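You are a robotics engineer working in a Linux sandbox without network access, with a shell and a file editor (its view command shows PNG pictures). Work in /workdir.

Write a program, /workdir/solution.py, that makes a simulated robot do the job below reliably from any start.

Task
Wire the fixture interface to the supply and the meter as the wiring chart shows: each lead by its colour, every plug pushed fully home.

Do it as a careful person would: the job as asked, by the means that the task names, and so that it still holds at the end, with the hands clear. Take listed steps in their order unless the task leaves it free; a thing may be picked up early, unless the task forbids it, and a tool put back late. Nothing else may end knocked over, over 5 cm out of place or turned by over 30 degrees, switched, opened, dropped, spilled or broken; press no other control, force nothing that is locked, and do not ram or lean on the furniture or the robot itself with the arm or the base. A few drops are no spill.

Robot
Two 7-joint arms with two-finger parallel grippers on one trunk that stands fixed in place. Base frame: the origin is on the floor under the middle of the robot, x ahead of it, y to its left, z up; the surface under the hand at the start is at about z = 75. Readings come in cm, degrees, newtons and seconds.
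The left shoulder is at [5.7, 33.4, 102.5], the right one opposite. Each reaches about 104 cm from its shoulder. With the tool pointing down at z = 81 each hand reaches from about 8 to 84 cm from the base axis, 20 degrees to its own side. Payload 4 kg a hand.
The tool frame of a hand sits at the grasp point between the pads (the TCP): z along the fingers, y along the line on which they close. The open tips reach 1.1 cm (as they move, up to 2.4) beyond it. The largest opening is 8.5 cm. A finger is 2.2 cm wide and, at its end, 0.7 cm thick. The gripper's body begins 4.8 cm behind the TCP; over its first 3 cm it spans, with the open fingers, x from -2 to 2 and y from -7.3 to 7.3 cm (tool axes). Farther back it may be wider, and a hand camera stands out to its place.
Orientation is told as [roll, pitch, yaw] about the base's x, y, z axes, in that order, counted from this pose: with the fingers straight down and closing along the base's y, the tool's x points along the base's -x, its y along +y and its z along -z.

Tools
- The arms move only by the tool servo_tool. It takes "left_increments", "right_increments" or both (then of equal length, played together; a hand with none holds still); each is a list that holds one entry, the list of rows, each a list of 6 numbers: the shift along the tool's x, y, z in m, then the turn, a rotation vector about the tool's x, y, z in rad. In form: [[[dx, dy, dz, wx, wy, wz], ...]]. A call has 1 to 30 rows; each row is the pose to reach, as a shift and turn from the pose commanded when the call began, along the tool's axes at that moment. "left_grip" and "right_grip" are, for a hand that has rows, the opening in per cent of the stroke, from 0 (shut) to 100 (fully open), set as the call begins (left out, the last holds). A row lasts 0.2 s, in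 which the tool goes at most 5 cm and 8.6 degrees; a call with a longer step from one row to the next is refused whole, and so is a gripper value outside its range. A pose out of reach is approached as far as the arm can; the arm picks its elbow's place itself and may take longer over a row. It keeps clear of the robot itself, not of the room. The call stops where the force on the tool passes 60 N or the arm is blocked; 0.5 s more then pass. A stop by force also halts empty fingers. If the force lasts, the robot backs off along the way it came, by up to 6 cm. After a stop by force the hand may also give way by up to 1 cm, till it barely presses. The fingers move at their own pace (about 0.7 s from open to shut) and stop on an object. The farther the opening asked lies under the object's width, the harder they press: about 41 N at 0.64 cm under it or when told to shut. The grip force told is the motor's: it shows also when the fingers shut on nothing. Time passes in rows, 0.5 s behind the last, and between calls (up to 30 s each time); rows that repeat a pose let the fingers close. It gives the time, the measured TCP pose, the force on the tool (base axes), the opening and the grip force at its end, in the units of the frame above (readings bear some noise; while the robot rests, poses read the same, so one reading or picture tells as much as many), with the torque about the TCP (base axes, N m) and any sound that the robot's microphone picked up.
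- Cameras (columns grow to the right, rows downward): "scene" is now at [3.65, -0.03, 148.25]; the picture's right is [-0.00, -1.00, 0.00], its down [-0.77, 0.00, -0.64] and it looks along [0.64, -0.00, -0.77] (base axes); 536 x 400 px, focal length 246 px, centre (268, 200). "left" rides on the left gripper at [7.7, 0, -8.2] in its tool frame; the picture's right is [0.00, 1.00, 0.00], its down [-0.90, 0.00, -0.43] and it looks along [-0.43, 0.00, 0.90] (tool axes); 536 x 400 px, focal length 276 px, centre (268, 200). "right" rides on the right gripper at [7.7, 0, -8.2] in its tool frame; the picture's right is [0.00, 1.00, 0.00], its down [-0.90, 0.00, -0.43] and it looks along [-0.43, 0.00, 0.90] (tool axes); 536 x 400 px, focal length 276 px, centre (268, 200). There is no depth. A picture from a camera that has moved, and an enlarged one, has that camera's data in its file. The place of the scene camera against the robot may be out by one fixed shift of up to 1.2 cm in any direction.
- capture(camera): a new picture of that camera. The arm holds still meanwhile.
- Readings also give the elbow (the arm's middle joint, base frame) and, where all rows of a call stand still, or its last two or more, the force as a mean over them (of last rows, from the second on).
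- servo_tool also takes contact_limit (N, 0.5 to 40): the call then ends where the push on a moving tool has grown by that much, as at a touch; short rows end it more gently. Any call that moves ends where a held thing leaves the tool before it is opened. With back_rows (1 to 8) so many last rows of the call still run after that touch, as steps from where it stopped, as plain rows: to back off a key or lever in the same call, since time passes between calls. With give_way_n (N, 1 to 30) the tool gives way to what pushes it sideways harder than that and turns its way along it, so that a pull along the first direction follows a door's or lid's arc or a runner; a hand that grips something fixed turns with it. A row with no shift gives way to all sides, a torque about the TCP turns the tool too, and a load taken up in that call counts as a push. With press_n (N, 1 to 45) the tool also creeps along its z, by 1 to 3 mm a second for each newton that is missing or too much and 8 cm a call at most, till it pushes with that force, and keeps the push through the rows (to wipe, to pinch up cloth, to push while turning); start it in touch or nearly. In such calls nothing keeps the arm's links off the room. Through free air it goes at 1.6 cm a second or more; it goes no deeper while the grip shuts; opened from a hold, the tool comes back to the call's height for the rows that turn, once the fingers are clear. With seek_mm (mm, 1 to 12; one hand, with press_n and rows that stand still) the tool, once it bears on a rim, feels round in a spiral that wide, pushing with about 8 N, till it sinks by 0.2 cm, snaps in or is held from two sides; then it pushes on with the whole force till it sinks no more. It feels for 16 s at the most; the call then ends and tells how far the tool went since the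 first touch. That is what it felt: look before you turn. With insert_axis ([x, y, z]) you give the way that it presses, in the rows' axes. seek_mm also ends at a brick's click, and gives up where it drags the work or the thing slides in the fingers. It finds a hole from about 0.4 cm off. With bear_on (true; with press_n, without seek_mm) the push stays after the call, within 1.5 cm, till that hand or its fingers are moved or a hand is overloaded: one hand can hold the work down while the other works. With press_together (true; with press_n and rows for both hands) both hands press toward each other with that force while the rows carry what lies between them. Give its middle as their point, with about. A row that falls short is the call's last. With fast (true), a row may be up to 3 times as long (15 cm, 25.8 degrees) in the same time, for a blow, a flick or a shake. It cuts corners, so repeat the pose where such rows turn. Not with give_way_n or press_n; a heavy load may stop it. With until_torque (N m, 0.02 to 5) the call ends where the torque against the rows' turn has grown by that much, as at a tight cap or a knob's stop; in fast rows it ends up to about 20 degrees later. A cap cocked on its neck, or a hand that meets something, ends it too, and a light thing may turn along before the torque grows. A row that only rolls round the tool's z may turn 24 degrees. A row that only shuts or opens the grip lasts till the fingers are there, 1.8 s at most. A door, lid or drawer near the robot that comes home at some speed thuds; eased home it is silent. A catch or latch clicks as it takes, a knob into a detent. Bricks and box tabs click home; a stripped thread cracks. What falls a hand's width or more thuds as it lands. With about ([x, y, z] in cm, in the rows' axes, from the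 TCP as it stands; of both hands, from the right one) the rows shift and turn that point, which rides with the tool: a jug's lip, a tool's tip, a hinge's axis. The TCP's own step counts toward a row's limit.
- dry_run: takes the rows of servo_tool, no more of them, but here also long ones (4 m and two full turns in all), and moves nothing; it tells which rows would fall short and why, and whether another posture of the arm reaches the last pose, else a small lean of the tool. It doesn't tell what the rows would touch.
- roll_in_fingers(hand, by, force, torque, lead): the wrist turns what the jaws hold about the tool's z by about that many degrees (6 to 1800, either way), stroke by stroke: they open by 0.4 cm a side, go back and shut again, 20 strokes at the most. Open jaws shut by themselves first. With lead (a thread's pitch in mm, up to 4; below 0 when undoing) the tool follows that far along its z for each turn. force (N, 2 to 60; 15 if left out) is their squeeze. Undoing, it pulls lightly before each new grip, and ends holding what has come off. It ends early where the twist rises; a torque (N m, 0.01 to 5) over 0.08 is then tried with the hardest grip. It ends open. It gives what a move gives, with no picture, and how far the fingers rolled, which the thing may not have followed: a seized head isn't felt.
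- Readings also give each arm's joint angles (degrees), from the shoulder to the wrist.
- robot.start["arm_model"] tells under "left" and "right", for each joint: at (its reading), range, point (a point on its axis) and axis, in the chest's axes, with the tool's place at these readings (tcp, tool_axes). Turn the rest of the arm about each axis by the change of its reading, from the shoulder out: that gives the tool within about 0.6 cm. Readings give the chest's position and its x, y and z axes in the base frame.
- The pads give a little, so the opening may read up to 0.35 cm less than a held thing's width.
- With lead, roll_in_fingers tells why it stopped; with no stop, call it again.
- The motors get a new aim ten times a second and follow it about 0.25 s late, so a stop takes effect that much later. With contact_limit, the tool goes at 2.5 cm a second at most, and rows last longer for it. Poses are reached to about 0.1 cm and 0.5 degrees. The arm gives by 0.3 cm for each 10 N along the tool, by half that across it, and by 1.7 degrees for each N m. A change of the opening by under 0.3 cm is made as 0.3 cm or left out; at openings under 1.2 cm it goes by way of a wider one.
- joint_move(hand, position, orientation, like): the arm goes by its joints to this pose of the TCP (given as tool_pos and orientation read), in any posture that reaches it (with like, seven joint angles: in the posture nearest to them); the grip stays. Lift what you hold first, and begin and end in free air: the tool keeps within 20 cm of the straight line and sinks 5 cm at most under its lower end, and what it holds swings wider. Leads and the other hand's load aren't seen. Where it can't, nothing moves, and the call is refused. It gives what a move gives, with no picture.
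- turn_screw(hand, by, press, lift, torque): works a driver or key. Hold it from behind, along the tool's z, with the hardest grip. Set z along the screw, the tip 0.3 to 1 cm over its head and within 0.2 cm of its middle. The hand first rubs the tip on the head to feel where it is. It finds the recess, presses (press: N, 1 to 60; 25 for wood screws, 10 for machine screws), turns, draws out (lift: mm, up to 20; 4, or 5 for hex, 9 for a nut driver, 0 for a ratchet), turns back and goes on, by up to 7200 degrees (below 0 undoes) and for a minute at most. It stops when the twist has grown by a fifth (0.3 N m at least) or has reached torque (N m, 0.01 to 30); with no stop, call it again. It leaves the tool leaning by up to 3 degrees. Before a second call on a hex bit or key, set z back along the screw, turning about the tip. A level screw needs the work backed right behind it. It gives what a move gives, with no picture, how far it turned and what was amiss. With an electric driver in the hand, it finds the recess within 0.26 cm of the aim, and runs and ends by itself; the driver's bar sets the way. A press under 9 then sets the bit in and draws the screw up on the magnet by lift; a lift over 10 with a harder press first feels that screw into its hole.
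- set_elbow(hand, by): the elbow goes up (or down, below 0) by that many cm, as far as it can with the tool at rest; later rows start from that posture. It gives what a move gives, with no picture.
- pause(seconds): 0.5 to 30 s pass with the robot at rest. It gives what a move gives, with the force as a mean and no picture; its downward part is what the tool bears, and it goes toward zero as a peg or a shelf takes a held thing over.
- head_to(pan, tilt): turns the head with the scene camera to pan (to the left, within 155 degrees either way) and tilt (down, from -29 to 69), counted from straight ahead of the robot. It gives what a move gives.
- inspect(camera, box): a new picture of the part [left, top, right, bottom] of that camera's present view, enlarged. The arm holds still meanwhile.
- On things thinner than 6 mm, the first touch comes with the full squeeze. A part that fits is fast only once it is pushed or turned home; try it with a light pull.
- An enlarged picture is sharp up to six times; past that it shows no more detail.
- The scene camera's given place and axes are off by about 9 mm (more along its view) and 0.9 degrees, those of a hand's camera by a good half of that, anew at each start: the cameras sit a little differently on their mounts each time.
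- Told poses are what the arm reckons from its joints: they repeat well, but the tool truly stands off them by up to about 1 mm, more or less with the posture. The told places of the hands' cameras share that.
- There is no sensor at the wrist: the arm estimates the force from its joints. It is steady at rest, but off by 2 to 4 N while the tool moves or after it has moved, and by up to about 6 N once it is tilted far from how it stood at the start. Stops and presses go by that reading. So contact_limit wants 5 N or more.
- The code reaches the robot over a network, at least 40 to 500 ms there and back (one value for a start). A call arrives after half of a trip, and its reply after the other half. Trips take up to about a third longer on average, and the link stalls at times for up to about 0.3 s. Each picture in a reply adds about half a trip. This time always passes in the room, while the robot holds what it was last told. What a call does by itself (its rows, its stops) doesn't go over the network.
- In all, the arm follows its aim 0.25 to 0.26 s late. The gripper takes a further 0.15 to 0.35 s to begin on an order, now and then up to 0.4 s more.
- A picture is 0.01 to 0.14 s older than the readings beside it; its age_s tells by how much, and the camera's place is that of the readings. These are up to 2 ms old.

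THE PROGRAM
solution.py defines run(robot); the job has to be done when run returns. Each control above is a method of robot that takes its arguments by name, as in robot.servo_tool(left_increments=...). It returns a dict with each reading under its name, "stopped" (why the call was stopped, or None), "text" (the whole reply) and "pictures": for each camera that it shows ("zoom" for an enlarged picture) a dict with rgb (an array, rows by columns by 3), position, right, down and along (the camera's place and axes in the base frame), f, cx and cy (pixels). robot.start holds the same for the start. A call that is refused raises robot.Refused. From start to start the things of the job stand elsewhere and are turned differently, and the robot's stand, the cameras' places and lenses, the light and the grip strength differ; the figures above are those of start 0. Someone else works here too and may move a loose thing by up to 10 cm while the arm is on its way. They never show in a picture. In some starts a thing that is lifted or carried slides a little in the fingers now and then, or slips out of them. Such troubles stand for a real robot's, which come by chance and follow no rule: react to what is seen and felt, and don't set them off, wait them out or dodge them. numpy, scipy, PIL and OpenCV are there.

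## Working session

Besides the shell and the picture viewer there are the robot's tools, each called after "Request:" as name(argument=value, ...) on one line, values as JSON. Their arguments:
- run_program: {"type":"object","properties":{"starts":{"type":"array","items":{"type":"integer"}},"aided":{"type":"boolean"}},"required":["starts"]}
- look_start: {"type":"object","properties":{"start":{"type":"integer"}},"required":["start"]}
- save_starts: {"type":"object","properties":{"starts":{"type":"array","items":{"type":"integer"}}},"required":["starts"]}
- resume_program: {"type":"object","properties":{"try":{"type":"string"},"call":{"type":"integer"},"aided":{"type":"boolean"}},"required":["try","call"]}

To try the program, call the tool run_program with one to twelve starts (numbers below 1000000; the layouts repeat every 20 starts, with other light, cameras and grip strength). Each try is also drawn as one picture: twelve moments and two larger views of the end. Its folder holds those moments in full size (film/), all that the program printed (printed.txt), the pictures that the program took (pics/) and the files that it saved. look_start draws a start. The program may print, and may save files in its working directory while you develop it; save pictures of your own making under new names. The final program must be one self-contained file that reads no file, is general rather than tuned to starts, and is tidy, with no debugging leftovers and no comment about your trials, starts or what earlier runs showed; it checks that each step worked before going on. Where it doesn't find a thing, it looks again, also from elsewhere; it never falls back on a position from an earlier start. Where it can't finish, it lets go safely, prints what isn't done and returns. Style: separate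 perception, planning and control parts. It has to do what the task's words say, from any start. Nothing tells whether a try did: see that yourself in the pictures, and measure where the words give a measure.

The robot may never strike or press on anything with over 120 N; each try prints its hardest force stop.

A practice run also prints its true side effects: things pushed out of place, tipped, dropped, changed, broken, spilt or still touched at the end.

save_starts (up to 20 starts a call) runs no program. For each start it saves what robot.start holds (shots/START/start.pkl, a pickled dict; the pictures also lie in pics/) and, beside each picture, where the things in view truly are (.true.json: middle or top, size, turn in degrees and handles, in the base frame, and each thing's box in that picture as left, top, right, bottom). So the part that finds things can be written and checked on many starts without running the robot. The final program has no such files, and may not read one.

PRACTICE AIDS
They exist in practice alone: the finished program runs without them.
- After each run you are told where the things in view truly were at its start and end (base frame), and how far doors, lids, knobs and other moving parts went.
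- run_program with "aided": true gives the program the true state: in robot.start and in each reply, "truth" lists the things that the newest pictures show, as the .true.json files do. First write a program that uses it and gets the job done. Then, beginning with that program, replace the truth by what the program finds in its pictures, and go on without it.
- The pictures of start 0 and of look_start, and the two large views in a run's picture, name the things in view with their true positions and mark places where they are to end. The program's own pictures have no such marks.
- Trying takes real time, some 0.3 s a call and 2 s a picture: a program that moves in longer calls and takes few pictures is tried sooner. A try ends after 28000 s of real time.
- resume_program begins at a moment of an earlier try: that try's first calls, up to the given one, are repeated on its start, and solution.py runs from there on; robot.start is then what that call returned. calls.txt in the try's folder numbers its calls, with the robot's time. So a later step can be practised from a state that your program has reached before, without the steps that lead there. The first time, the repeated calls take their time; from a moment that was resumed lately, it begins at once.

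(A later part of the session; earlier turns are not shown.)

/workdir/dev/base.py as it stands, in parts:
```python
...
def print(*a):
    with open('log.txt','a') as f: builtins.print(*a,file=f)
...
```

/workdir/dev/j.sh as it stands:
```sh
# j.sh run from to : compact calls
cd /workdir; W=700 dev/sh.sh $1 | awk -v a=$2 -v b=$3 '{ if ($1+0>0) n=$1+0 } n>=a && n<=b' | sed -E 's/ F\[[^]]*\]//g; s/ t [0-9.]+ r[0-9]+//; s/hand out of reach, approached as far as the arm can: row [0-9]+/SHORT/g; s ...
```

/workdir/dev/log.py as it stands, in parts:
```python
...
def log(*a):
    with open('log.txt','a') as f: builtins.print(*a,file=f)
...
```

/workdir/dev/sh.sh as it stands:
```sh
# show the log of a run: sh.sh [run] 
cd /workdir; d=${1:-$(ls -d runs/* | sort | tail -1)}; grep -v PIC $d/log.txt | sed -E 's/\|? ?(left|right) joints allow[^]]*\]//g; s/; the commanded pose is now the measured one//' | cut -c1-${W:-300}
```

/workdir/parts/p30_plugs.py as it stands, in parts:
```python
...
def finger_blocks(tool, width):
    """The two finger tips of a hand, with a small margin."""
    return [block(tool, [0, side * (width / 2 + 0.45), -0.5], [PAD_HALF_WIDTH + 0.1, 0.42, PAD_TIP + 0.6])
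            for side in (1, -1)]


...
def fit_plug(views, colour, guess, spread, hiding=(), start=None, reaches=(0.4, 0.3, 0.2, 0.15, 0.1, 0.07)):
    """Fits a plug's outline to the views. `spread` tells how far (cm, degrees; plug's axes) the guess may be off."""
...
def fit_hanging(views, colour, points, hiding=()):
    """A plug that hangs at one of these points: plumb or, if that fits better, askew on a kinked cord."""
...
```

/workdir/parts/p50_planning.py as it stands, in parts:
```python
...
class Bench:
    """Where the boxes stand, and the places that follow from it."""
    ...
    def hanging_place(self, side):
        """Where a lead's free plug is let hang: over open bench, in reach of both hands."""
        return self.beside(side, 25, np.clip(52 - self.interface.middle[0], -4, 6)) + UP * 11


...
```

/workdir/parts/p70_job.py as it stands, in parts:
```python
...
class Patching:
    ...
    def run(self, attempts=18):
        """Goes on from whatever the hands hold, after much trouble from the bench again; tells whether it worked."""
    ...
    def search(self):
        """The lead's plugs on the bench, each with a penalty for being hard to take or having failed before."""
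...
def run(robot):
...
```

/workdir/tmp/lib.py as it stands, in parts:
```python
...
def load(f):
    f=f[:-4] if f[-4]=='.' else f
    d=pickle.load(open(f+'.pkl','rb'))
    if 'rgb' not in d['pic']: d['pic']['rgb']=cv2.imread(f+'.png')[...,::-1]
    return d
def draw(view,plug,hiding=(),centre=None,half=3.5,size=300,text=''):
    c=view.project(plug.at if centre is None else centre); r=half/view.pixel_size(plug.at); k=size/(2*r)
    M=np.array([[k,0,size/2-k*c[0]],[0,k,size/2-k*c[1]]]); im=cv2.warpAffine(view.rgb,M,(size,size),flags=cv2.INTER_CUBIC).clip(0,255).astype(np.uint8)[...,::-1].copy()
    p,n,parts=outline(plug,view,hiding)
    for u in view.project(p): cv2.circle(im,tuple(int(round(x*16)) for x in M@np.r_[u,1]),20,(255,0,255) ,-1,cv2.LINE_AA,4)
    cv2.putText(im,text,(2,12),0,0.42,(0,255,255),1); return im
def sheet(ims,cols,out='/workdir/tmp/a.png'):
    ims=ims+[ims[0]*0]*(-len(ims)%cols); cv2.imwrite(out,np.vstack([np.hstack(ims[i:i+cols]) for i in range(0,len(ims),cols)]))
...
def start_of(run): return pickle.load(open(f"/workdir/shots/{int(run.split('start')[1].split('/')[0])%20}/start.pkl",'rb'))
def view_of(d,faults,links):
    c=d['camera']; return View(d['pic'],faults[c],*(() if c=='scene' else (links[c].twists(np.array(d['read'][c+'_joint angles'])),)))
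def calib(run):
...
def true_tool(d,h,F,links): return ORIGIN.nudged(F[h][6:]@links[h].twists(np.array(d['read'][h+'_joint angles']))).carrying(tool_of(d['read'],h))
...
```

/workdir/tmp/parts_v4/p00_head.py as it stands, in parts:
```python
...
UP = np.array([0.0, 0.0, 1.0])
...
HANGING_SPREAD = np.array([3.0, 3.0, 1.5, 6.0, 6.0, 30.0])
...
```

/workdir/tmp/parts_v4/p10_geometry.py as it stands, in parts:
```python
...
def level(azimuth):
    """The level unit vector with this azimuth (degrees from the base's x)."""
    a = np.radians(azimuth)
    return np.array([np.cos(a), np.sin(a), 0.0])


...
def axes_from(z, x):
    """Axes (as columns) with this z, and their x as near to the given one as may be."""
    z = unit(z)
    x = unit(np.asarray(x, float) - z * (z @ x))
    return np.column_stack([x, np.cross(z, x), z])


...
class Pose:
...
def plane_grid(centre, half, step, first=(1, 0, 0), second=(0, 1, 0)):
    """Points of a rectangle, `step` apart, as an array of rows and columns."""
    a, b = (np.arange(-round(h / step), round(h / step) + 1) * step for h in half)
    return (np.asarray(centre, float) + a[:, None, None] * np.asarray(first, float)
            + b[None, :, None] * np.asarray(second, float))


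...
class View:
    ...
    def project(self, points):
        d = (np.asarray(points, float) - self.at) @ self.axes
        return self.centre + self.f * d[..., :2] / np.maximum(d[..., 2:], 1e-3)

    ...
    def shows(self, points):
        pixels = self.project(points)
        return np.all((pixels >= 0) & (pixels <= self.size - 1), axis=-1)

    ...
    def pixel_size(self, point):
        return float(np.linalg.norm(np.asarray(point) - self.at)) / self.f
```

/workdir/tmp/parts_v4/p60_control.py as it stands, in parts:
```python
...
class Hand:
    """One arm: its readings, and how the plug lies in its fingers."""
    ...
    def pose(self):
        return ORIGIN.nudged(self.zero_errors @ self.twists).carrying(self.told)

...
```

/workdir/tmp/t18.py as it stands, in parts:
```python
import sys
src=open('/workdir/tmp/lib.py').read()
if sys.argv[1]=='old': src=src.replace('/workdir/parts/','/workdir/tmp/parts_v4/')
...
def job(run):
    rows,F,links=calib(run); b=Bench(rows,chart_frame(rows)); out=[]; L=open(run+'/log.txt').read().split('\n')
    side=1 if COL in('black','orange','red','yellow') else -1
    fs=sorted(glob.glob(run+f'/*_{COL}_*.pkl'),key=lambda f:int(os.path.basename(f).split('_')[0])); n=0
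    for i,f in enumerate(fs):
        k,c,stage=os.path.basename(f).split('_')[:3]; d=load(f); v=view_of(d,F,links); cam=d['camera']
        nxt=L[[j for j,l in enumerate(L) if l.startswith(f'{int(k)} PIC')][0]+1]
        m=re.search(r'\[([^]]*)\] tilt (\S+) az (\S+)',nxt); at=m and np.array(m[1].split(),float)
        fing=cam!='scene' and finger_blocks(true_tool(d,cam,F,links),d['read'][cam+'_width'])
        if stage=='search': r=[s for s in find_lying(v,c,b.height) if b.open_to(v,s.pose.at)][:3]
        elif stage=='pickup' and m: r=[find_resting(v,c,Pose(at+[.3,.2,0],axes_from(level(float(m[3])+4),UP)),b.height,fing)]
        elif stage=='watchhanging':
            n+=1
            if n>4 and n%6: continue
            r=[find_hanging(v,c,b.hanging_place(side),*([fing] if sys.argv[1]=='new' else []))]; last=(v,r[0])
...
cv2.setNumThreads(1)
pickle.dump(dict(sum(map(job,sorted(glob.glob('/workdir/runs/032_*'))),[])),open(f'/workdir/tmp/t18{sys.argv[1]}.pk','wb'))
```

View /workdir/tmp/a.png

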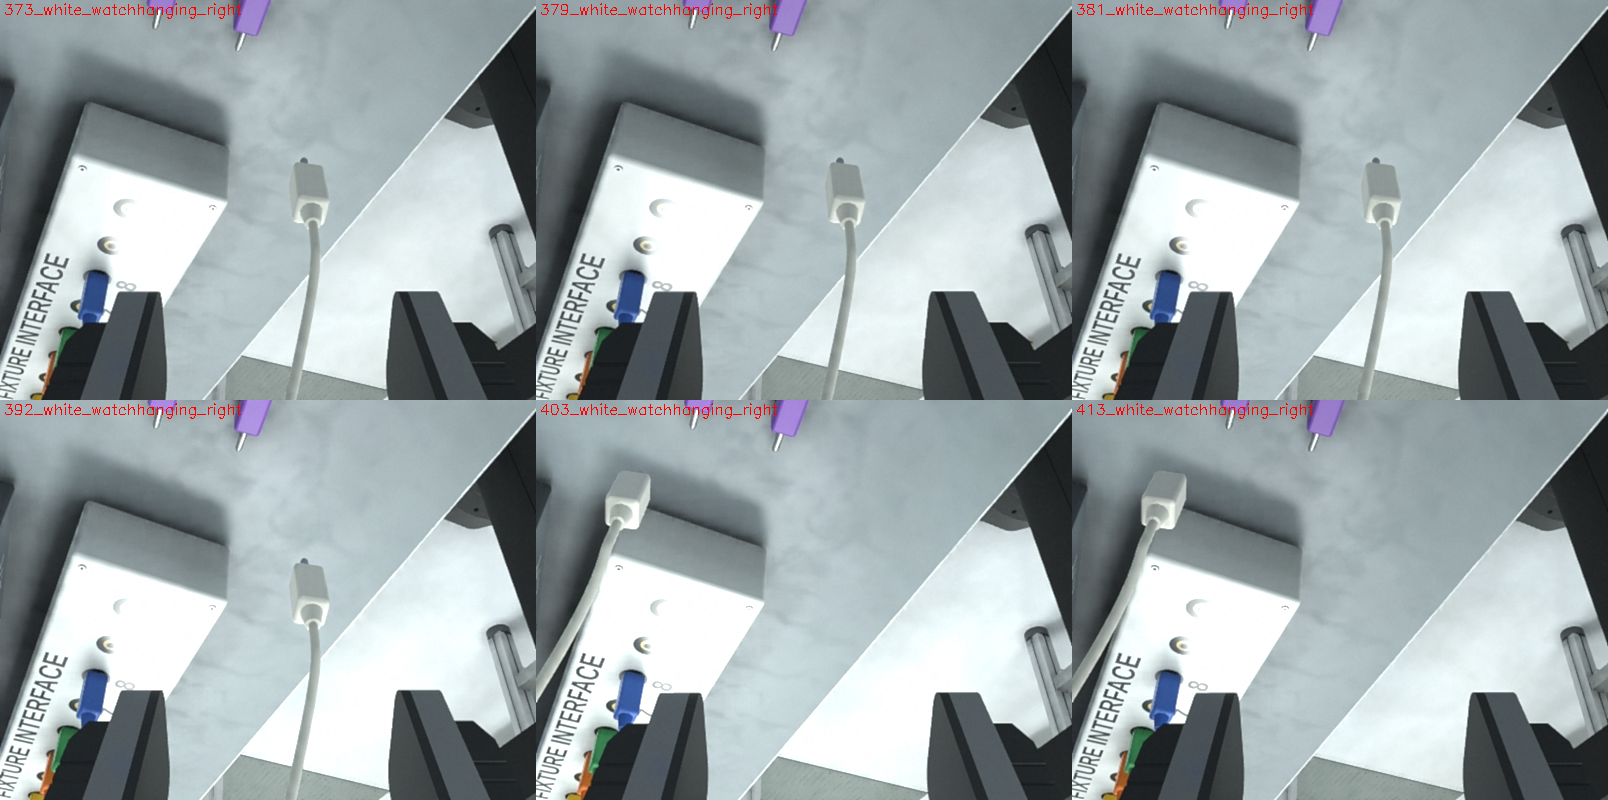

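```bash
cd /workdir; cat > tmp/t20.py <<'E'
exec(open('/workdir/tmp/lib.py').read()); import re
ims=[]
def show(run,ks):
    rows,F,links=calib(run); L=open(run+'/log.txt').read().split('\n')
    for k in ks:
        f=glob.glob(f'{run}/{k:03d}_*.pkl')[0]; d=load(f); v=view_of(d,F,links); cam=d['camera']
        nxt=L[[j for j,l in enumerate(L) if l.startswith(f'{int(k)} PIC')][0]+1]
        m=re.search(r'q(\S+) \[([^]]*)\] tilt (\S+) az (\S+)',nxt)
        im=d['pic']['rgb'][...,::-1].copy()
        if m:
            p=v.project(np.array(m[2].split(),float)); cv2.circle(im,tuple(int(x) for x in p),22,(255,0,255),2)
        e=v.project(Bench(rows).hanging_place(-1)); cv2.drawMarker(im,tuple(int(x) for x in e),(0,200,0))
        cv2.putText(im,f'{run[-2:]} {os.path.basename(f)[:22]} '+(f'q{m[1]} t{m[3]}' if m else ''),(2,20),0,.7,(0,0,255),2); ims.append(cv2.resize(im,(402,300),interpolation=cv2.INTER_AREA))
for a in sys.argv[1:]:
    r,ks=a.split(':'); show('/workdir/runs/'+r,[int(k) for k in ks.split(',')])
sheet(ims,4)
E
for s in 39 55 57; do r=runs/042_start$s; n=$(grep -n ">> white pick_up" $r/log.txt | head -1 | cut -d: -f1); echo == $s; tail -n +$n $r/log.txt | sed '/>> purple/q' | grep -E "^>> white (catch|let_hang|lay|regroup)|FIT (find_hang|fit_hang)|HOLD|SETBACK|PIC .*(watch|catch)" | awk '/ PIC /{k=$1; next} /FIT/{print k,$2,$4,$5,$6,$7,$8,$9,$10; next} {print}' | cut -c1-100 | head -42; done
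```

```text
== 39
   HOLD right [-0.19 -0.05  2.6 ] slant 74.5 w 1.41 ready False
>> white catch left
362 find_hanging q0.99 [ 54.24 -30.3 86.58] tilt 1.4
364 find_hanging q0.99 [ 54.23 -30.29 86.58] tilt 1.4
366 find_hanging q0.99 [ 54.22 -30.27 86.61] tilt 1.5
368 fit_hanging q0.86 [ 54.08 -30.17 86.77] tilt 2.5
   HOLD left [-0.04  0.04  2.18] slant 38.3 w 1.32 ready True
>> white let_hang right
>> white catch right
379 find_hanging q0.63 [ 54.82 -38.57 91.24] tilt 33.6
381 find_hanging q0.55 [ 63. -28.93 85.98] tilt 32.0
383 find_hanging q0.56 [ 63.22 -31.5 88.56] tilt 31.1
385 find_hanging q0.55 [ 63.2 -31.47 88.55] tilt 31.9
387 find_hanging q0.56 [ 63.22 -31.5 88.56] tilt 31.1
392 find_hanging q0.88 [ 47.6 -32.13 87.71] tilt 29.8
394 find_hanging q0.56 [ 53.14 -36.74 88.95] tilt 33.4
396 find_hanging q0.64 [ 52.78 -36.93 88.34] tilt 39.4
398 find_hanging q0.57 [ 53.79 -37.37 89.94] tilt 33.2
400 find_hanging q0.59 [ 54.87 -38.73 91.52] tilt 47.4
402 find_hanging q0.71 [ 58.98 -31.57 88.38] tilt 46.3
404 find_hanging q0.68 [ 58.93 -31.42 88.27] tilt 44.9
406 find_hanging q0.62 [ 53.67 -37.24 89.76] tilt 33.3
408 find_hanging q0.61 [ 53.7 -37.27 89.81] tilt 33.1
410 find_hanging q0.62 [ 53.69 -37.26 89.79] tilt 33.3
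415 find_hanging q0.55 [ 63.21 -31.52 88.62] tilt 31.1
417 find_hanging q0.46 [ 52.73 -36.64 89.14] tilt 0.6
419 find_hanging q0.66 [ 53.99 -37.87 89.85] tilt 41.6
421 find_hanging q0.55 [ 63.02 -28.97 86.03] tilt 31.1
423 find_hanging q0.66 [ 53.34 -37.19 88.96] tilt 44.6
425 find_hanging q0.45 [ 52.72 -36.66 89.16] tilt 0.5
427 find_hanging q0.57 [ 59.11 -31.3 88.68] tilt 30.2
429 find_hanging q0.56 [ 63.21 -31.53 88.6 ] tilt
431 find_hanging q0.69 [ 52.88 -36.76 88.31] tilt 42.9
433 find_hanging q0.55 [ 59.13 -31.33 88.71] tilt 30.3
435 find_hanging q0.47 [ 52.69 -36.59 89.06] tilt 0.8
437 find_hanging q0.66 [ 53.03 -36.98 88.51] tilt 40.8
439 find_hanging q0.64 [ 53.12 -37.05 88.58] tilt 41.3
441 find_hanging q0.47 [ 52.66 -36.56 89.03] tilt 0.9
444 find_hanging q0.77 [ 60.04 -28.68 86.02] tilt 45.0
446 find_hanging q0.76 [ 60.05 -28.66 85.99] tilt 44.8
448 find_hanging q0.77 [ 60.03 -28.75 86.08] tilt 45.3
453 find_hanging q0.90 [ 45.87 -30.56 86.17] tilt 30.7
== 55
   HOLD right [-0.44 -0.01  2.38] slant 38.3 w 1.32 ready True
>> white catch left
382 find_hanging q0.47 [ 50.51 -12.5 88.46] tilt 26.8
384 find_hanging q0.45 [ 50.57 -12.49 88.47] tilt 28.2
386 find_hanging q0.45 [ 50.57 -12.5 88.45] tilt 28.1
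388 find_hanging q0.98 [ 49.58 -21.4 85.92] tilt 1.6
390 find_hanging q0.46 [ 50.54 -12.49 88.46] tilt 28.2
393 find_hanging q0.49 [ 57.08 -15.39 88.37] tilt 28.8
395 find_hanging q0.47 [ 55.3 -15.05 90.55] tilt 1.4
397 find_hanging q0.51 [ 51.96 -14.2 93.15] tilt 54.7
399 find_hanging q0.64 [ 40.65 -18.74 92.4 ] tilt
401 find_hanging q0.44 [ 52.53 -14.75 93.14] tilt 10.5
404 find_hanging q0.42 [ 51.86 -11.37 86.19] tilt 38.5
406 find_hanging q0.07 [ 49.84 -29.03 85.99] tilt 1.1
408 find_hanging q0.00 cpu 0.0    
410 find_hanging q0.00 cpu 0.0    
SETBACK watch_hanging the other plug isn't seen to hang at rest
SETBACK catch the other plug isn't seen to hang at rest
>> white regroup
>> white catch left
420 find_hanging q0.45 [ 54.9 -15.05 90.95] tilt 2.8
422 find_hanging q0.59 [ 40.86 -18.8 91.74] tilt 23.1
424 find_hanging q0.55 [ 57.02 -15.39 88.41] tilt 31.0
426 find_hanging q0.45 [ 56. -15.27 90.02] tilt 1.4
428 find_hanging q0.45 [ 56. -15.27 90.02] tilt 1.3
430 find_hanging q0.55 [ 57.02 -15.39 88.4 ] tilt
432 find_hanging q0.61 [ 40.93 -18.8 91.59] tilt 23.6
434 find_hanging q0.46 [ 56.15 -15.3 89.89] tilt 4.4
437 find_hanging q0.41 [ 52.05 -11.35 86.24] tilt 36.9
439 find_hanging q0.55 [ 51.59 -10.78 85.58] tilt 31.1
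441 find_hanging q0.00 cpu 0.0    
443 find_hanging q0.00 cpu 0.0    
445 find_hanging q0.44 [ 51.15 -11.6 85.84] tilt 38.4
448 find_hanging q0.47 [ 53.29 -13.39 85.79] tilt 26.2
450 find_hanging q0.44 [ 50.59 -12.54 88.43] tilt 28.3
452 find_hanging q0.46 [ 50.52 -12.51 88.49] tilt 27.7
454 find_hanging q0.29 [ 48.79 -30.35 88.81] tilt 56.3
SETBACK watch_hanging the other plug isn't seen to hang at rest
SETBACK catch the other plug isn't seen to hang at rest
>> white regroup
>> white catch left
463 find_hanging q0.00 cpu 0.0    
== 57
   HOLD right [-0.03 -0.09  1.93] slant 90.0 w 1.27 ready False
>> white catch left
366 find_hanging q0.98 [ 51.03 -35.18 86.73] tilt 4.1
368 find_hanging q0.99 [ 50.58 -35.38 86.56] tilt 1.7
370 find_hanging q0.99 [ 50.33 -35.14 86.85] tilt 3.5
372 find_hanging q0.99 [ 50.58 -35.38 86.55] tilt 1.9
374 fit_hanging q0.90 [ 50.49 -35.28 86.66] tilt 2.5
   HOLD left [-0.05 -0.1   2.13] slant 38.5 w 1.32 ready True
>> white let_hang right
>> white catch right
385 find_hanging q0.50 [ 54.95 -32.22 89.02] tilt 3.9
387 find_hanging q0.50 [ 54.91 -32.22 88.71] tilt 1.5
389 find_hanging q0.50 [ 54.94 -32.29 88.76] tilt 1.4
391 find_hanging q0.48 [ 54.51 -30.61 87.65] tilt 5.2
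394 find_hanging q0.71 [ 46.82 -36.1 88.43] tilt 42.5
396 find_hanging q0.75 [ 47.01 -37.04 89.45] tilt 41.7
398 find_hanging q0.74 [ 46.95 -36.75 89.12] tilt 41.7
403 find_hanging q0.68 [ 55.15 -34.43 89.14] tilt 25.5
405 find_hanging q0.63 [ 55.53 -36.75 90.19] tilt 9.9
407 find_hanging q0.65 [ 55.47 -35.9 89.99] tilt 27.5
409 find_hanging q0.52 [ 50.53 -35.56 87.4 ] tilt
411 find_hanging q0.61 [ 55.59 -37.05 90.25] tilt 11.4
413 find_hanging q0.83 [ 45.7 -37.01 88.96] tilt 31.0
415 find_hanging q0.81 [ 45.72 -37.01 88.97] tilt 31.1
417 find_hanging q0.66 [ 55.4 -35.68 89.83] tilt 27.8
419 find_hanging q0.65 [ 55.32 -35.34 89.71] tilt 25.0
421 find_hanging q0.66 [ 51.41 -37.42 88.85] tilt 49.0
423 find_hanging q0.69 [ 55.6 -36.39 90.41] tilt 26.1
425 find_hanging q0.82 [ 45.7 -37. 88.97] tilt 31.1
427 find_hanging q0.61 [ 54.34 -32.4 86.56] tilt 29.5
429 find_hanging q0.62 [ 51.14 -36.89 88.42] tilt 45.3
431 find_hanging q0.66 [ 55.28 -35.35 89.6 ] tilt
433 find_hanging q0.69 [ 55.29 -35.24 89.64] tilt 25.9
435 find_hanging q0.67 [ 55.24 -35.35 89.46] tilt 24.7
437 find_hanging q0.66 [ 55.33 -35.52 89.56] tilt 29.5
439 find_hanging q0.66 [ 55.54 -36.22 90.22] tilt 27.2
444 find_hanging q0.83 [ 51.58 -35.82 82.71] tilt 25.0
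446 find_hanging q0.81 [ 51.6 -35.88 82.79] tilt 24.4
448 find_hanging q0.81 [ 51.6 -35.87 82.77] tilt 24.5
450 fit_hanging q0.62 [ 51.04 -34.56 81.55] tilt 6.2
SETBACK catch the fingers didn't close on the plug
>> white regroup
```

```bash
cd /workdir; python tmp/t20.py 042_start46:375,392,413 042_start39:379,392,444 042_start55:382,393,399,404,408 042_start57:385,394,413,444,450
```

```text
(no output)
```

View /workdir/tmp/a.png

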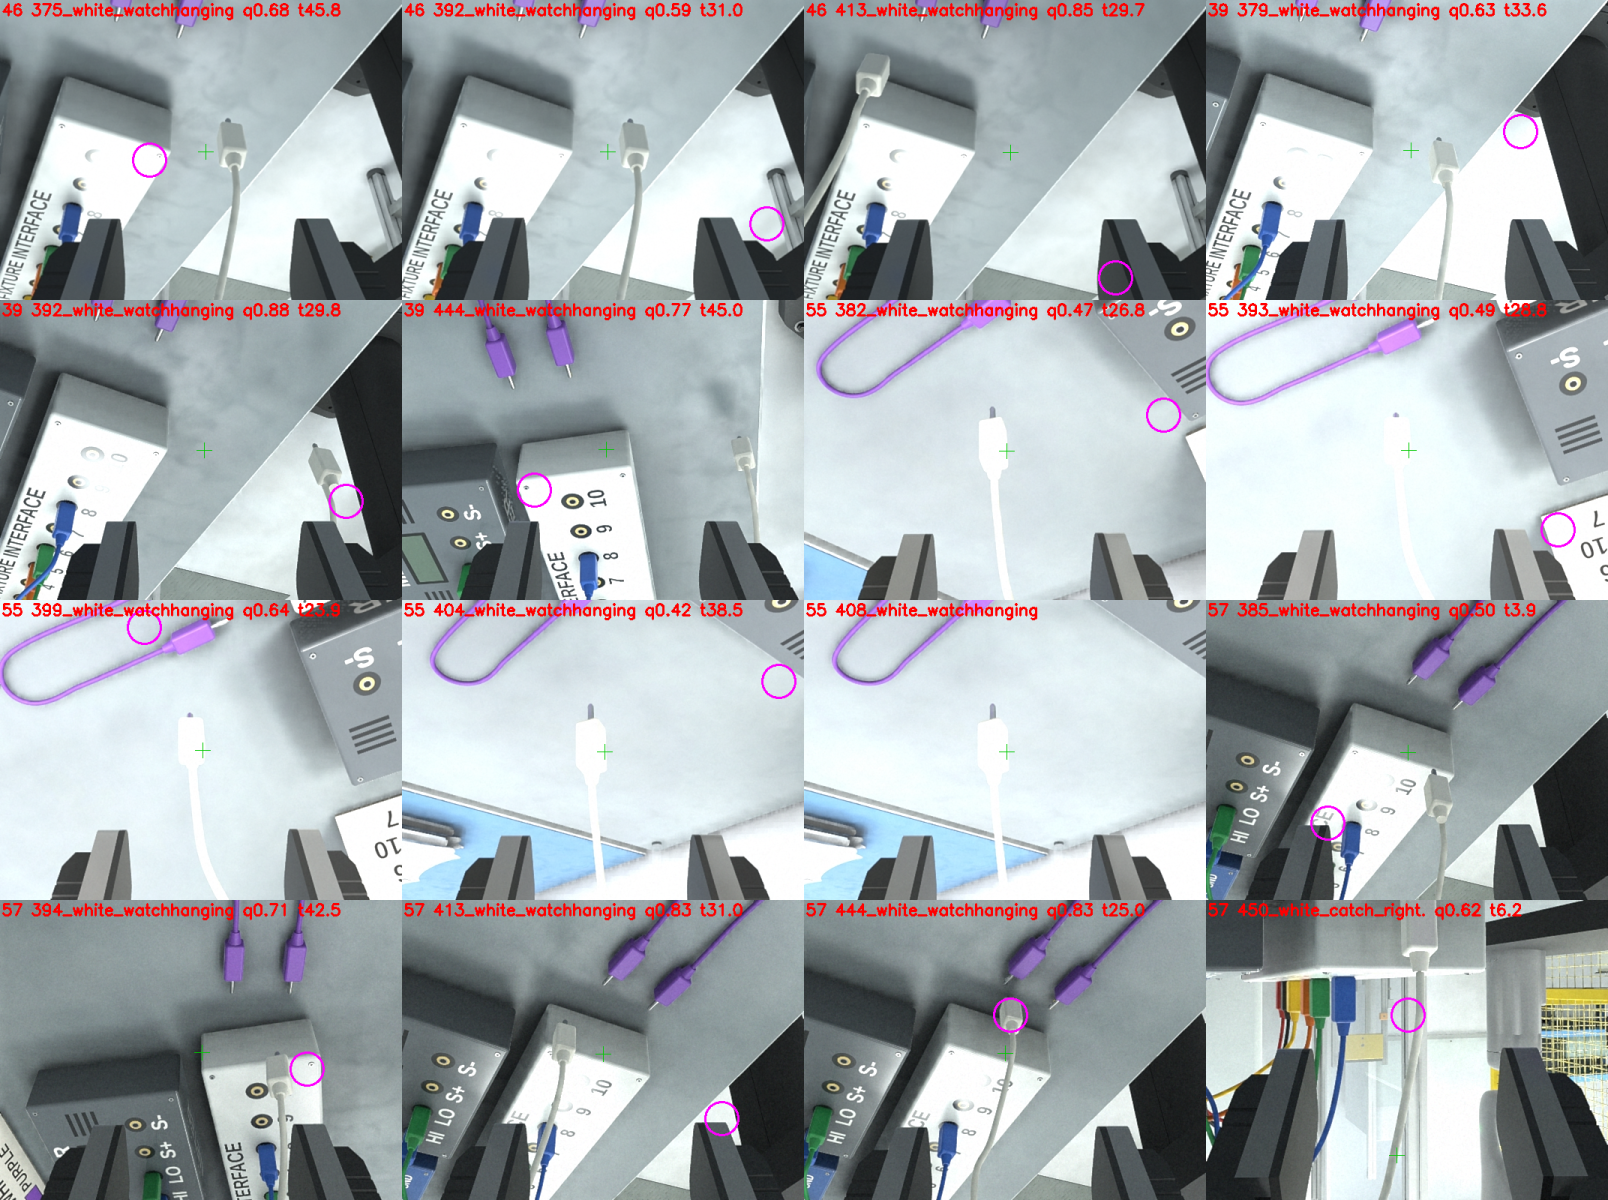

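```bash
cd /workdir; cat > tmp/t21.py <<'E'
# brute-force ground truth for white watch pictures; best true / best false quality
exec(open('/workdir/tmp/lib.py').read()); import re
from multiprocessing import Pool
cv2.setNumThreads(1)
def items(run):
    rows,F,links=calib(run); out=[]; last=None
    for f in sorted(glob.glob(run+'/*_white_watchhanging_*.pkl'),key=lambda f:int(os.path.basename(f).split('_')[0])):
        d=load(f); v=view_of(d,F,links); small=cv2.resize(v.rgb,(134,100),interpolation=cv2.INTER_AREA)
        if last is not None and (np.abs(small-last).max(-1)>15).sum()<40: continue
        last=small; cam=d['camera']
        out.append(dict(f=f,view=v,place=Bench(rows).hanging_place(-1),fing=finger_blocks(true_tool(d,cam,F,links),d['read'][cam+'_width']),cam=cam))
    return out
D=sum((items(r) for r in sorted(glob.glob('/workdir/runs/032_*')+glob.glob('/workdir/runs/042_*'))),[])
print(len(D))
def job(i):
    it=D[i]; v=it['view']; pts=plane_grid(it['place'],(11,11),1.0).reshape(-1,3); pts=pts[v.shows(pts)]
    R=[fit_plug([v],'white',Pose(p,axes_from(-UP,level(a))),HANGING_SPREAD,reaches=(.5,.3,.2)) for p in pts for a in(0,45)]
    R.sort(key=lambda s:-s.quality); keep=[]
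    for s in R:
        if all(np.linalg.norm(v.project(s.pose.at)-v.project(k.pose.at))*v.pixel_size(s.pose.at)>1.5 for k in keep): keep.append(s)
        if len(keep)==4: break
    out=[fit_hanging([v],'white',[s.pose.at]) for s in keep]
    return [(s.quality,r.quality,s.pose.at,s.pose.axes) for s,r in zip(out,keep)]
t=time.time()
with Pool(2) as p: R=p.map(job,range(len(D)),1)
print(time.time()-t); pickle.dump((D,R),open('/workdir/tmp/t21.pk','wb'))
E
OMP_NUM_THREADS=1 OPENBLAS_NUM_THREADS=1 timeout 570 python tmp/t21.py
```

```text
435
```

```bash
cd /workdir; python - <<'E'
s=open('tmp/t21.py').read()
s=s.replace("""        if last is not None and (np.abs(small-last).max(-1)>15).sum()<40: continue
        last=small; cam=d['camera']
""","""        cam=d['camera']; key=np.r_[d['read']['left_tool_pos'],d['read']['right_tool_pos']]
        if last is not None and np.abs(key-last).max()<.5: out.pop()
        last=key
""").replace("(11,11),1.0","(10,10),1.1").replace("print(len(D))","print(len(D),flush=True)")
open('tmp/t21.py','w').write(s)
E
OMP_NUM_THREADS=1 OPENBLAS_NUM_THREADS=1 timeout 570 python tmp/t21.py
```

```text
103
229.30920338630676
```

```bash
cd /workdir; cat > tmp/t22.py <<'E'
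exec(open('/workdir/tmp/lib.py').read())
D,R=pickle.load(open('/workdir/tmp/t21.pk','rb')); ims=[]
for i,(it,r) in enumerate(zip(D,R)):
    r=sorted(r,key=lambda x:-x[0]); v=it['view']; p=Pose(*r[0][2:])
    far=[x[0] for x in r[1:] if np.linalg.norm(v.project(x[2])-v.project(p.at))*v.pixel_size(p.at)>1.5]
    ims.append(draw(v,p,half=3.2,size=128,text='%d %s%s %.2f %.2f'%(i,it['f'].split('start')[1][:2],it['cam'][0],r[0][0],max(far+[0]))))
for im in ims: pass
sheet(ims,13)
E
sed -i 's/cv2.putText(im,text,(2,12),0,0.42,(0,255,255),1)/cv2.rectangle(im,(0,0),(size,14),(0,0,0),-1); cv2.putText(im,text,(1,11),0,0.4,(0,255,255),1)/' tmp/lib.py; python tmp/t22.py
```

```text
(no output)
```

View /workdir/tmp/a.png

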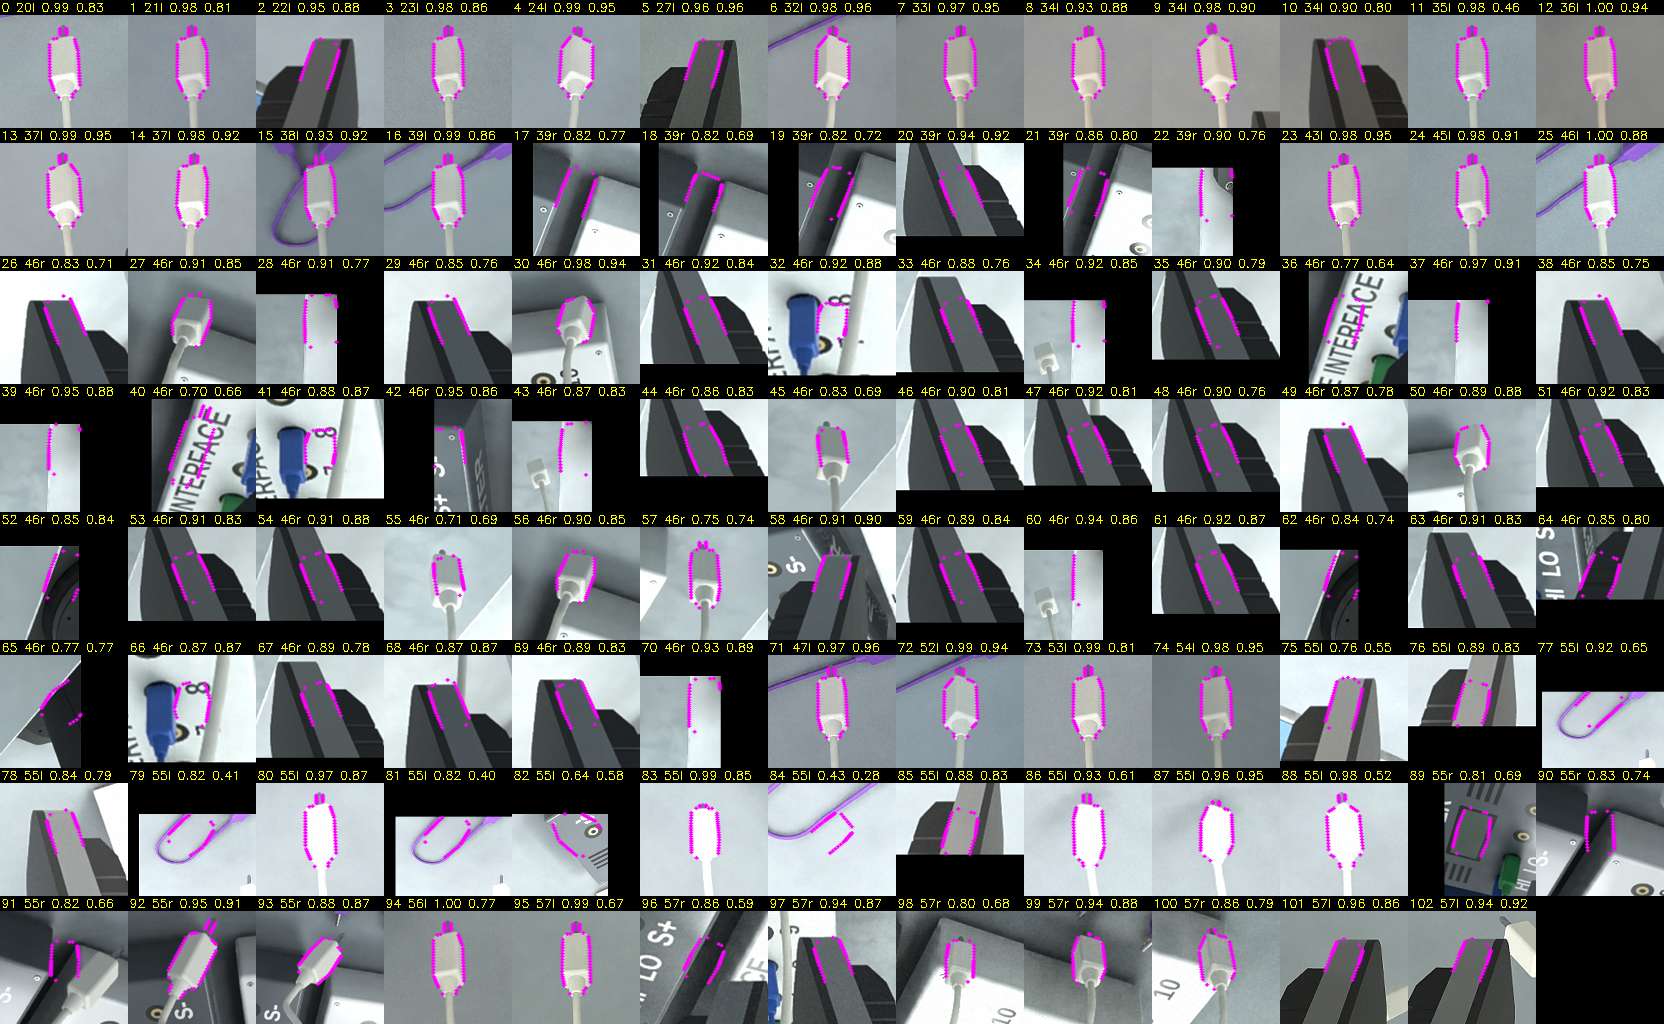

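```bash
cd /workdir; W=230 dev/j.sh runs/042_start57 375 386; echo; W=260 dev/j.sh runs/042_start57 449 500 | cut -c1-250; python - <<'E'
exec(open('/workdir/tmp/lib.py').read())
st=start_of('start57'); print(Hand(st,'left',1).shoulder)
E
```

```text
375 servo  L [49.27,-34.47,88.2] [0.5,-40.1,-35.1] w3.89/0 J[70,55,13,63,19,28,134]
376 servo {'left_grip': 0.0} L [49.27,-34.47,88.22] [0.5,-40.1,-35.1] w1.32/29 J[70,55,13,63,19,28,134]
377 servo  L [49.33,-34.48,93.24] [0.5,-40.2,-35.1] w1.32/29 J[69,52,12,60,17,34,138]
   HOLD left [-0.05 -0.1   2.13] slant 38.5 w 1.32 ready True
>> white let_hang right
378 servo  L [47.04,-23.5,100.62] [0.0,-38.2,-0.2] w1.32/29 J[80,46,28,58,15,61,110] R [55.45,-32.26,96.09] [0.0,-54.9,87.7] w1.32/28 J[-15,44,20,83,-57,94,-40] 
379 servo  R [51.93,-40.59,91.28] [0.1,-45.0,89.6] w1.27/29 J[-18,46,25,83,-49,92,-32]
380 servo  L [45.37,-29.24,108.36] [0.3,-22.3,-40.1] w1.32/29 J[62,49,4,27,4,82,160]
381 servo {'right_grip': 45.9} R [51.95,-40.57,91.3] [0.1,-45.0,89.6] w3.89/0 J[-18,46,25,83,-49,92,-32]
382 servo  R [51.88,-47.57,91.25] [0.1,-45.0,89.7] w3.89/0 J[-25,50,25,73,-47,98,-31]
>> white catch right
>> white hoist left 
>> white watch_hanging right
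383 servo {'right_grip': 45.9} R [56.37,-45.7,100.24] [-0.3,-21.9,114.4] w3.89/0 J[-11,44,27,56,-30,102,-32]
384 pause {'seconds': 0.5} 
   FIT find_hanging white q0.50 [ 54.95 -32.22  89.02] tilt 3.9 az -1 
386 pause {'seconds': 0.5} 
   FIT find_hanging white q0.50 [ 54.91 -32.22  88.71] tilt 1.5 az 89 

449 servo  R [54.75,-44.35,83.66] [-0.1,-62.3,109.7] w3.89/0 J[-30,76,8,41,-42,116,-33]
   FIT fit_hanging white q0.62 [ 51.04 -34.56  81.55] tilt 6.2 az 22 
451 servo  R [51.53,-36.15,83.01] [-0.2,-44.4,110.2] w3.89/0 J[-17,55,12,77,-38,87,-26]
452 servo {'right_grip': 0.0} R [51.53,-36.16,83.02] [-0.2,-44.4,110.2] w0.0/23 J[-17,55,12,77,-38,87,-26]
SETBACK catch the fingers didn't close on the plug
>> white regroup
453 servo {'right_grip': 30.6} R [51.53,-36.16,83.02] [-0.2,-44.4,110.2] w2.59/0 J[-17,55,12,77,-38,87,-26]
454 servo  R [53.6,-41.84,85.0] [-0.2,-44.5,110.2] w2.59/0 J[-22,58,12,64,-36,96,-28]
455 servo  R [53.56,-41.74,100.05] [-0.4,-44.2,110.3] w2.59/0 J[-22,48,12,56,-36,111,-38]
456 servo  R [44.07,-38.09,109.97] [-0.2,-0.1,110.1] w2.59/0 J[7,9,19,86,-3,84,-58]
457 servo  R [43.97,-38.05,109.96] [-0.4,0.0,-90.5] w2.59/0 J[-6,9,1,85,0,84,97]
458 joint {'hand': 'right'} R [44.0,-38.01,110.04] [0.1,0.0,-90.1] w2.59/0 J[-14,9,-8,85,1,84,96] 
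>> white catch right
>> white hoist left 
459 servo  L [44.18,-23.72,116.62] [0.0,-21.8,-40.0] w1.27/28 J[59,42,3,26,4,90,163]
460 servo  L [45.73,-28.97,110.5] [-2.5,-25.2,-39.1] w1.27/29 J[60,45,2,32,4,77,160]
461 servo  L [45.89,-29.49,110.34] [-1.7,-25.1,-39.8] w1.27/29 J[60,47,2,29,5,79,160] | stops so far: 1 | stopped in row 3 (left hand): the arm was blocked (hand on the other arm)
SETBACK hoist a move was stopped: stopped in row 3 (left hand): the arm was blocked (hand on the other arm)
SETBACK catch a move was stopped: stopped in row 3 (left hand): the arm was blocked (hand on the other arm)
>> white regroup
462 servo {'right_grip': 30.6} R [43.93,-39.58,108.81] [-1.8,0.9,-92.6] w2.59/0 J[-16,11,-7,85,0,84,96] | stops so far: 1
463 servo  R [43.97,-38.64,109.54] [-0.9,0.5,-91.1] w2.59/0 J[-15,10,-8,85,1,84,96] | stops so far: 1
464 REFUSED joint_move it found no way there; nothing moved
>> white catch right
>> white hoist left 
465 servo  L [46.19,-29.15,111.13] [-0.5,-26.6,-40.5] w1.27/29 J[61,45,2,31,6,77,160] | stops so far: 1
466 servo  L [45.68,-29.0,110.0] [-1.4,-23.7,-39.1] w1.27/29 J[60,47,1,28,5,81,159] | stops so far: 1
467 servo  L [45.53,-29.08,109.4] [-0.9,-22.9,-39.7] w1.27/29 J[60,48,1,27,5,82,160] | stops so far: 2 | stopped in row 3 (left hand): the arm was blocked (hand on the other arm)
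SETBACK hoist a move was stopped: stopped in row 3 (left hand): the arm was blocked (hand on the other arm)
SETBACK catch a move was stopped: stopped in row 3 (left hand): the arm was blocked (hand on the other arm)
>> white regroup
468 servo {'right_grip': 30.6} R [43.57,-39.4,108.08] [-1.9,-2.2,-91.3] w2.59/0 J[-14,11,-8,87,3,82,94] | stops so far: 2
469 servo  R [43.9,-38.57,109.34] [-0.8,-0.3,-91.1] w2.59/0 J[-14,10,-8,86,1,84,95] | stops so far: 2
470 joint {'hand': 'right'} R [43.94,-38.55,109.39] [-0.7,-0.4,-90.8] w2.59/0 J[-14,10,-8,86,2,84,95] stops so far: 2
>> white lay_down
>> white catch right
>> white hoist left 
471 servo  L [44.0,-26.24,115.25] [1.6,-22.8,-40.7] w1.27/29 J[61,45,2,21,7,91,161] | stops so far: 2
472 servo  L [44.11,-25.86,116.63] [0.3,-24.9,-40.2] w1.27/29 J[61,42,1,26,7,87,161] | stops so far: 2
473 servo  L [45.44,-29.1,110.56] [-2.0,-25.1,-39.5] w1.27/29 J[60,45,0,31,6,78,159] | stops so far: 2
474 servo  L [45.52,-29.16,109.84] [-1.2,-23.4,-40.0] w1.27/29 J[60,48,0,28,6,81,160] | stops so far: 2
>> white watch_hanging right
475 servo {'right_grip': 45.9} R [56.96,-43.64,102.09] [-2.9,-22.1,118.3] w3.89/0 J[-15,41,13,54,-24,100,-36] | stops so far: 2
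476 servo {'right_grip': 45.9} R [56.32,-45.72,100.21] [-0.3,-22.3,114.5] w3.89/0 J[-16,43,14,55,-23,100,-36] | stops so far: 2
477 pause {'seconds': 0.5} stops so far: 2
   FIT find_hanging white q0.83 [ 47.63 -33.64  83.37] tilt 11.4 az 8 
479 pause {'seconds': 0.8} stops so far: 2
   FIT find_hanging white q0.81 [ 48.4  -33.5   83.56] tilt 11.2 az 100 
481 pause {'seconds': 0.5} stops so far: 2
   FIT find_hanging white q0.70 [ 48.92 -34.39  84.47] tilt 12.0 az -73 
483 pause {'seconds': 0.8} stops so far: 2
   FIT find_hanging white q0.75 [ 43.47 -34.27  86.36] tilt 27.6 az 174 
485 pause {'seconds': 0.5} stops so far: 2
   FIT find_hanging white q0.71 [ 48.76 -34.12  84.21] tilt 12.2 az -76 
487 pause {'seconds': 0.8} stops so far: 2
   FIT find_hanging white q0.80 [ 48.42 -33.55  83.6 ] tilt 10.6 az 101 
489 pause {'seconds': 0.5} stops so far: 2
   FIT find_hanging white q0.72 [ 48.78 -34.16  84.23] tilt 12.3 az -75 
491 servo  R [51.03,-42.59,85.51] [0.2,-50.2,104.5] w3.89/0 J[-28,58,8,69,-36,95,-28] | stops so far: 2
   FIT fit_hanging white q0.84 [ 47.91 -32.73  82.7 ] tilt 11.3 az 4 
493 servo  R [48.17,-34.51,84.0] [0.1,-49.5,94.9] w3.89/0 J[-24,50,7,94,-44,77,-26] | stops so far: 2
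494 servo {'right_grip': 0.0} R [48.17,-34.52,84.0] [0.1,-49.5,94.4] w1.27/29 J[-25,49,7,94,-45,77,-26] | stops so far: 2
495 servo  R [48.13,-34.51,88.95] [0.0,-49.4,94.9] w1.27/29 J[-24,44,7,93,-43,81,-30] | stops so far: 2
   HOLD right [-0.04  0.08  2.11] slant 38.3 w 1.27 ready True
>> white let_hang left
496 servo  L [47.02,-23.46,96.63] [0.0,-38.4,0.0] w1.32/28 J[79,48,24,62,20,56,105] R [55.52,-32.02,100.64] [-0.3,-38.4,87.9] w1.27/29 J[-13,33,11,80,-41,85,-57]  | stops so far: 2
497 servo  L [47.81,-33.99,91.41] [0.2,-45.2,-25.2] w1.32/29 J[78,54,21,64,26,32,115] | stops so far: 2
498 servo  R [55.12,-40.04,110.4] [0.4,0.0,129.5] w1.27/29 J[-1,25,12,62,-5,92,-38] | stops so far: 2
499 servo {'left_grip': 45.9} L [47.81,-34.0,91.42] [0.2,-45.2,-25.2] w3.89/0 J[78,54,21,64,26,32,115] | stops so far: 2
500 servo  L [41.49,-31.05,91.4] [0.2,-45.3,-25.2] w3.89/0 J[88,49,26,77,29,28,106] | stops so far: 2
[  6.12  33.52 102.49]
```

```bash
cd /workdir; for r in runs/042_start38 runs/042_start55 runs/042_start56 runs/042_start39 runs/042_start46 runs/041_start24 runs/032_*; do python - $r <<'E'
import sys,re,pickle,numpy as np
np.set_printoptions(precision=1,suppress=True)
r=sys.argv[1]; L=open(r+'/log.txt').read().split('\n'); last={}; cur=None
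side=dict(black='left',orange='left',red='left',yellow='left',blue='right',green='right',white='right',purple='right')
for l in L:
    m=re.match(r'>> (\w+) catch (\w+)',l)
    if m: cur=m.groups()
    for h,p,o in re.findall(r' ([LR]) \[([^]]*)\] \[([^]]*)\]',l): last[h]=np.array(p.split(','),float)
    m=re.search(r'FIT fit_hanging (\w+) q(\S+) \[([^]]*)\] tilt (\S+)',l)
    if m and side[cur[0]]==cur[1] and float(m[2])>.7:
        H=last['R' if cur[1]=='left' else 'L']; p=np.array(m[3].split(),float); print(r[5:],cur,m[2],p,'tilt',m[4],'holder',H,'diff',p-H)
E
done
```

```text
042_start38 ('orange', 'left') 0.88 [50.5 24.6 86.5] tilt 24.8 holder [ 47.6  20.9 108.4] diff [  2.8   3.7 -21.9]
042_start55 ('green', 'right') 0.92 [ 49.4 -21.   85.5] tilt 9.4 holder [ 46.  -17.9 108.5] diff [  3.4  -3.1 -22.9]
042_start55 ('white', 'right') 0.79 [ 50.3 -21.   85.7] tilt 34.0 holder [ 46.4 -18.  108. ] diff [  3.8  -3.  -22.2]
042_start56 ('green', 'right') 0.92 [ 50.4 -19.9  86. ] tilt 29.3 holder [ 46.6 -17.3 108.4] diff [  3.7  -2.6 -22.3]
042_start39 ('white', 'right') 0.77 [ 52.8 -29.9  85.3] tilt 6.2 holder [ 49.9 -26.3 108.5] diff [  2.9  -3.7 -23.2]
042_start46 ('white', 'right') 0.76 [ 56.7 -20.7  81.4] tilt 12.0 holder [ 53.7 -17.4 104.5] diff [  2.9  -3.3 -23.1]
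041_start24 ('black', 'left') 0.91 [50.8 24.1 85.8] tilt 30.4 holder [ 47.8  20.6 108.2] diff [  3.    3.5 -22.3]
041_start24 ('black', 'left') 0.94 [51.7 20.  86.4] tilt 33.1 holder [ 48.1  20.6 108.4] diff [  3.6  -0.6 -21.9]
```

```bash
cd /workdir; cp -r parts tmp/parts_v5; cat tmp/ed.py; cat > tmp/t23.py <<'E'
exec(open('/workdir/tmp/lib.py').read())
D,R=pickle.load(open('/workdir/tmp/t21.pk','rb'))
def change(a,b,px):
    d=cv2.GaussianBlur(a-b,(0,0),0.05/px)
    d=d-(cv2.medianBlur(np.clip(d+128.5,0,255).astype(np.uint8),2*int(2.5/px)+1)-128.)
    return np.linalg.norm(d,axis=-1)
pairs=[]
for i,a in enumerate(D):
    for j,b in enumerate(D):
        if j>i and a['f'][:26]==b['f'][:26] and a['cam']==b['cam'] and np.linalg.norm(a['view'].at-b['view'].at)<.05 and abs(a['view'].f-b['view'].f)<1:
            pairs.append((i,j)); break
print(pairs); ims=[]
for i,j in pairs[::max(1,len(pairs)//10)][:12]:
    a,b=D[i]['view'],D[j]['view']; c=change(a.rgb,b.rgb,a.pixel_size(D[i]['place'])); print(i,j,np.median(c),np.linalg.norm(a.at-b.at),a.centre-b.centre)
    ims+= [cv2.resize(x,(268,200),interpolation=cv2.INTER_AREA) for x in (a.rgb[...,::-1].astype(np.uint8),cv2.cvtColor((c*8).clip(0,255).astype(np.uint8),cv2.COLOR_GRAY2BGR))]
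sheet(ims,6)
E
python tmp/t23.py
```

```text
def sub(p,old,new):
    p='/workdir/parts/'+p if '/' not in p else p
    s=open(p).read(); assert s.count(old)==1,(p,old,s.count(old)); open(p,'w').write(s.replace(old,new))
def between(p,a,b,new):
    p='/workdir/parts/'+p if '/' not in p else p
    s=open(p).read(); i=s.index(a); j=s.index(b,i) if b else len(s); open(p,'w').write(s[:i]+new+s[j:])
H,G,S,P,C,PL,CT,J='p00_head.py p10_geometry.py p20_sockets.py p30_plugs.py p40_chart.py p50_planning.py p60_control.py p70_job.py'.split()
[(27, 55), (28, 60), (30, 41), (32, 34), (33, 67), (34, 50), (35, 61), (41, 58), (42, 62), (45, 65), (53, 54), (62, 64), (68, 69), (90, 91)]
27 55 5.901917016034881 0.03581927345978677 [0.  2.4]
28 60 4.021043093695866 0.014210468205152326 [-2.5  0. ]
30 41 2.8485954995976135 0.045833008753088586 [0.  2.5]
32 34 2.980211243301315 0.01812611612736569 [0. 0.]
33 67 2.196901796480552 0.01361520562184632 [-1.2  0. ]
34 50 3.4383638875218425 0.04862730596045303 [-2.5 -2.4]
35 61 2.360449460609371 0.04141974234165649 [-1.2 -2.4]
41 58 2.4830898658373295 0.041974426043175354 [ 1.3 -4.9]
42 62 3.2513264071486216 0.03284928956356049 [5. 0.]
45 65 2.3214166327097616 0.022816757806612437 [1.2 0. ]
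53 54 1.2121540787619722 4.976275759710586e-05 [0. 0.]
62 64 3.2138022751930615 0.009898150189830415 [-2.5  0. ]
```

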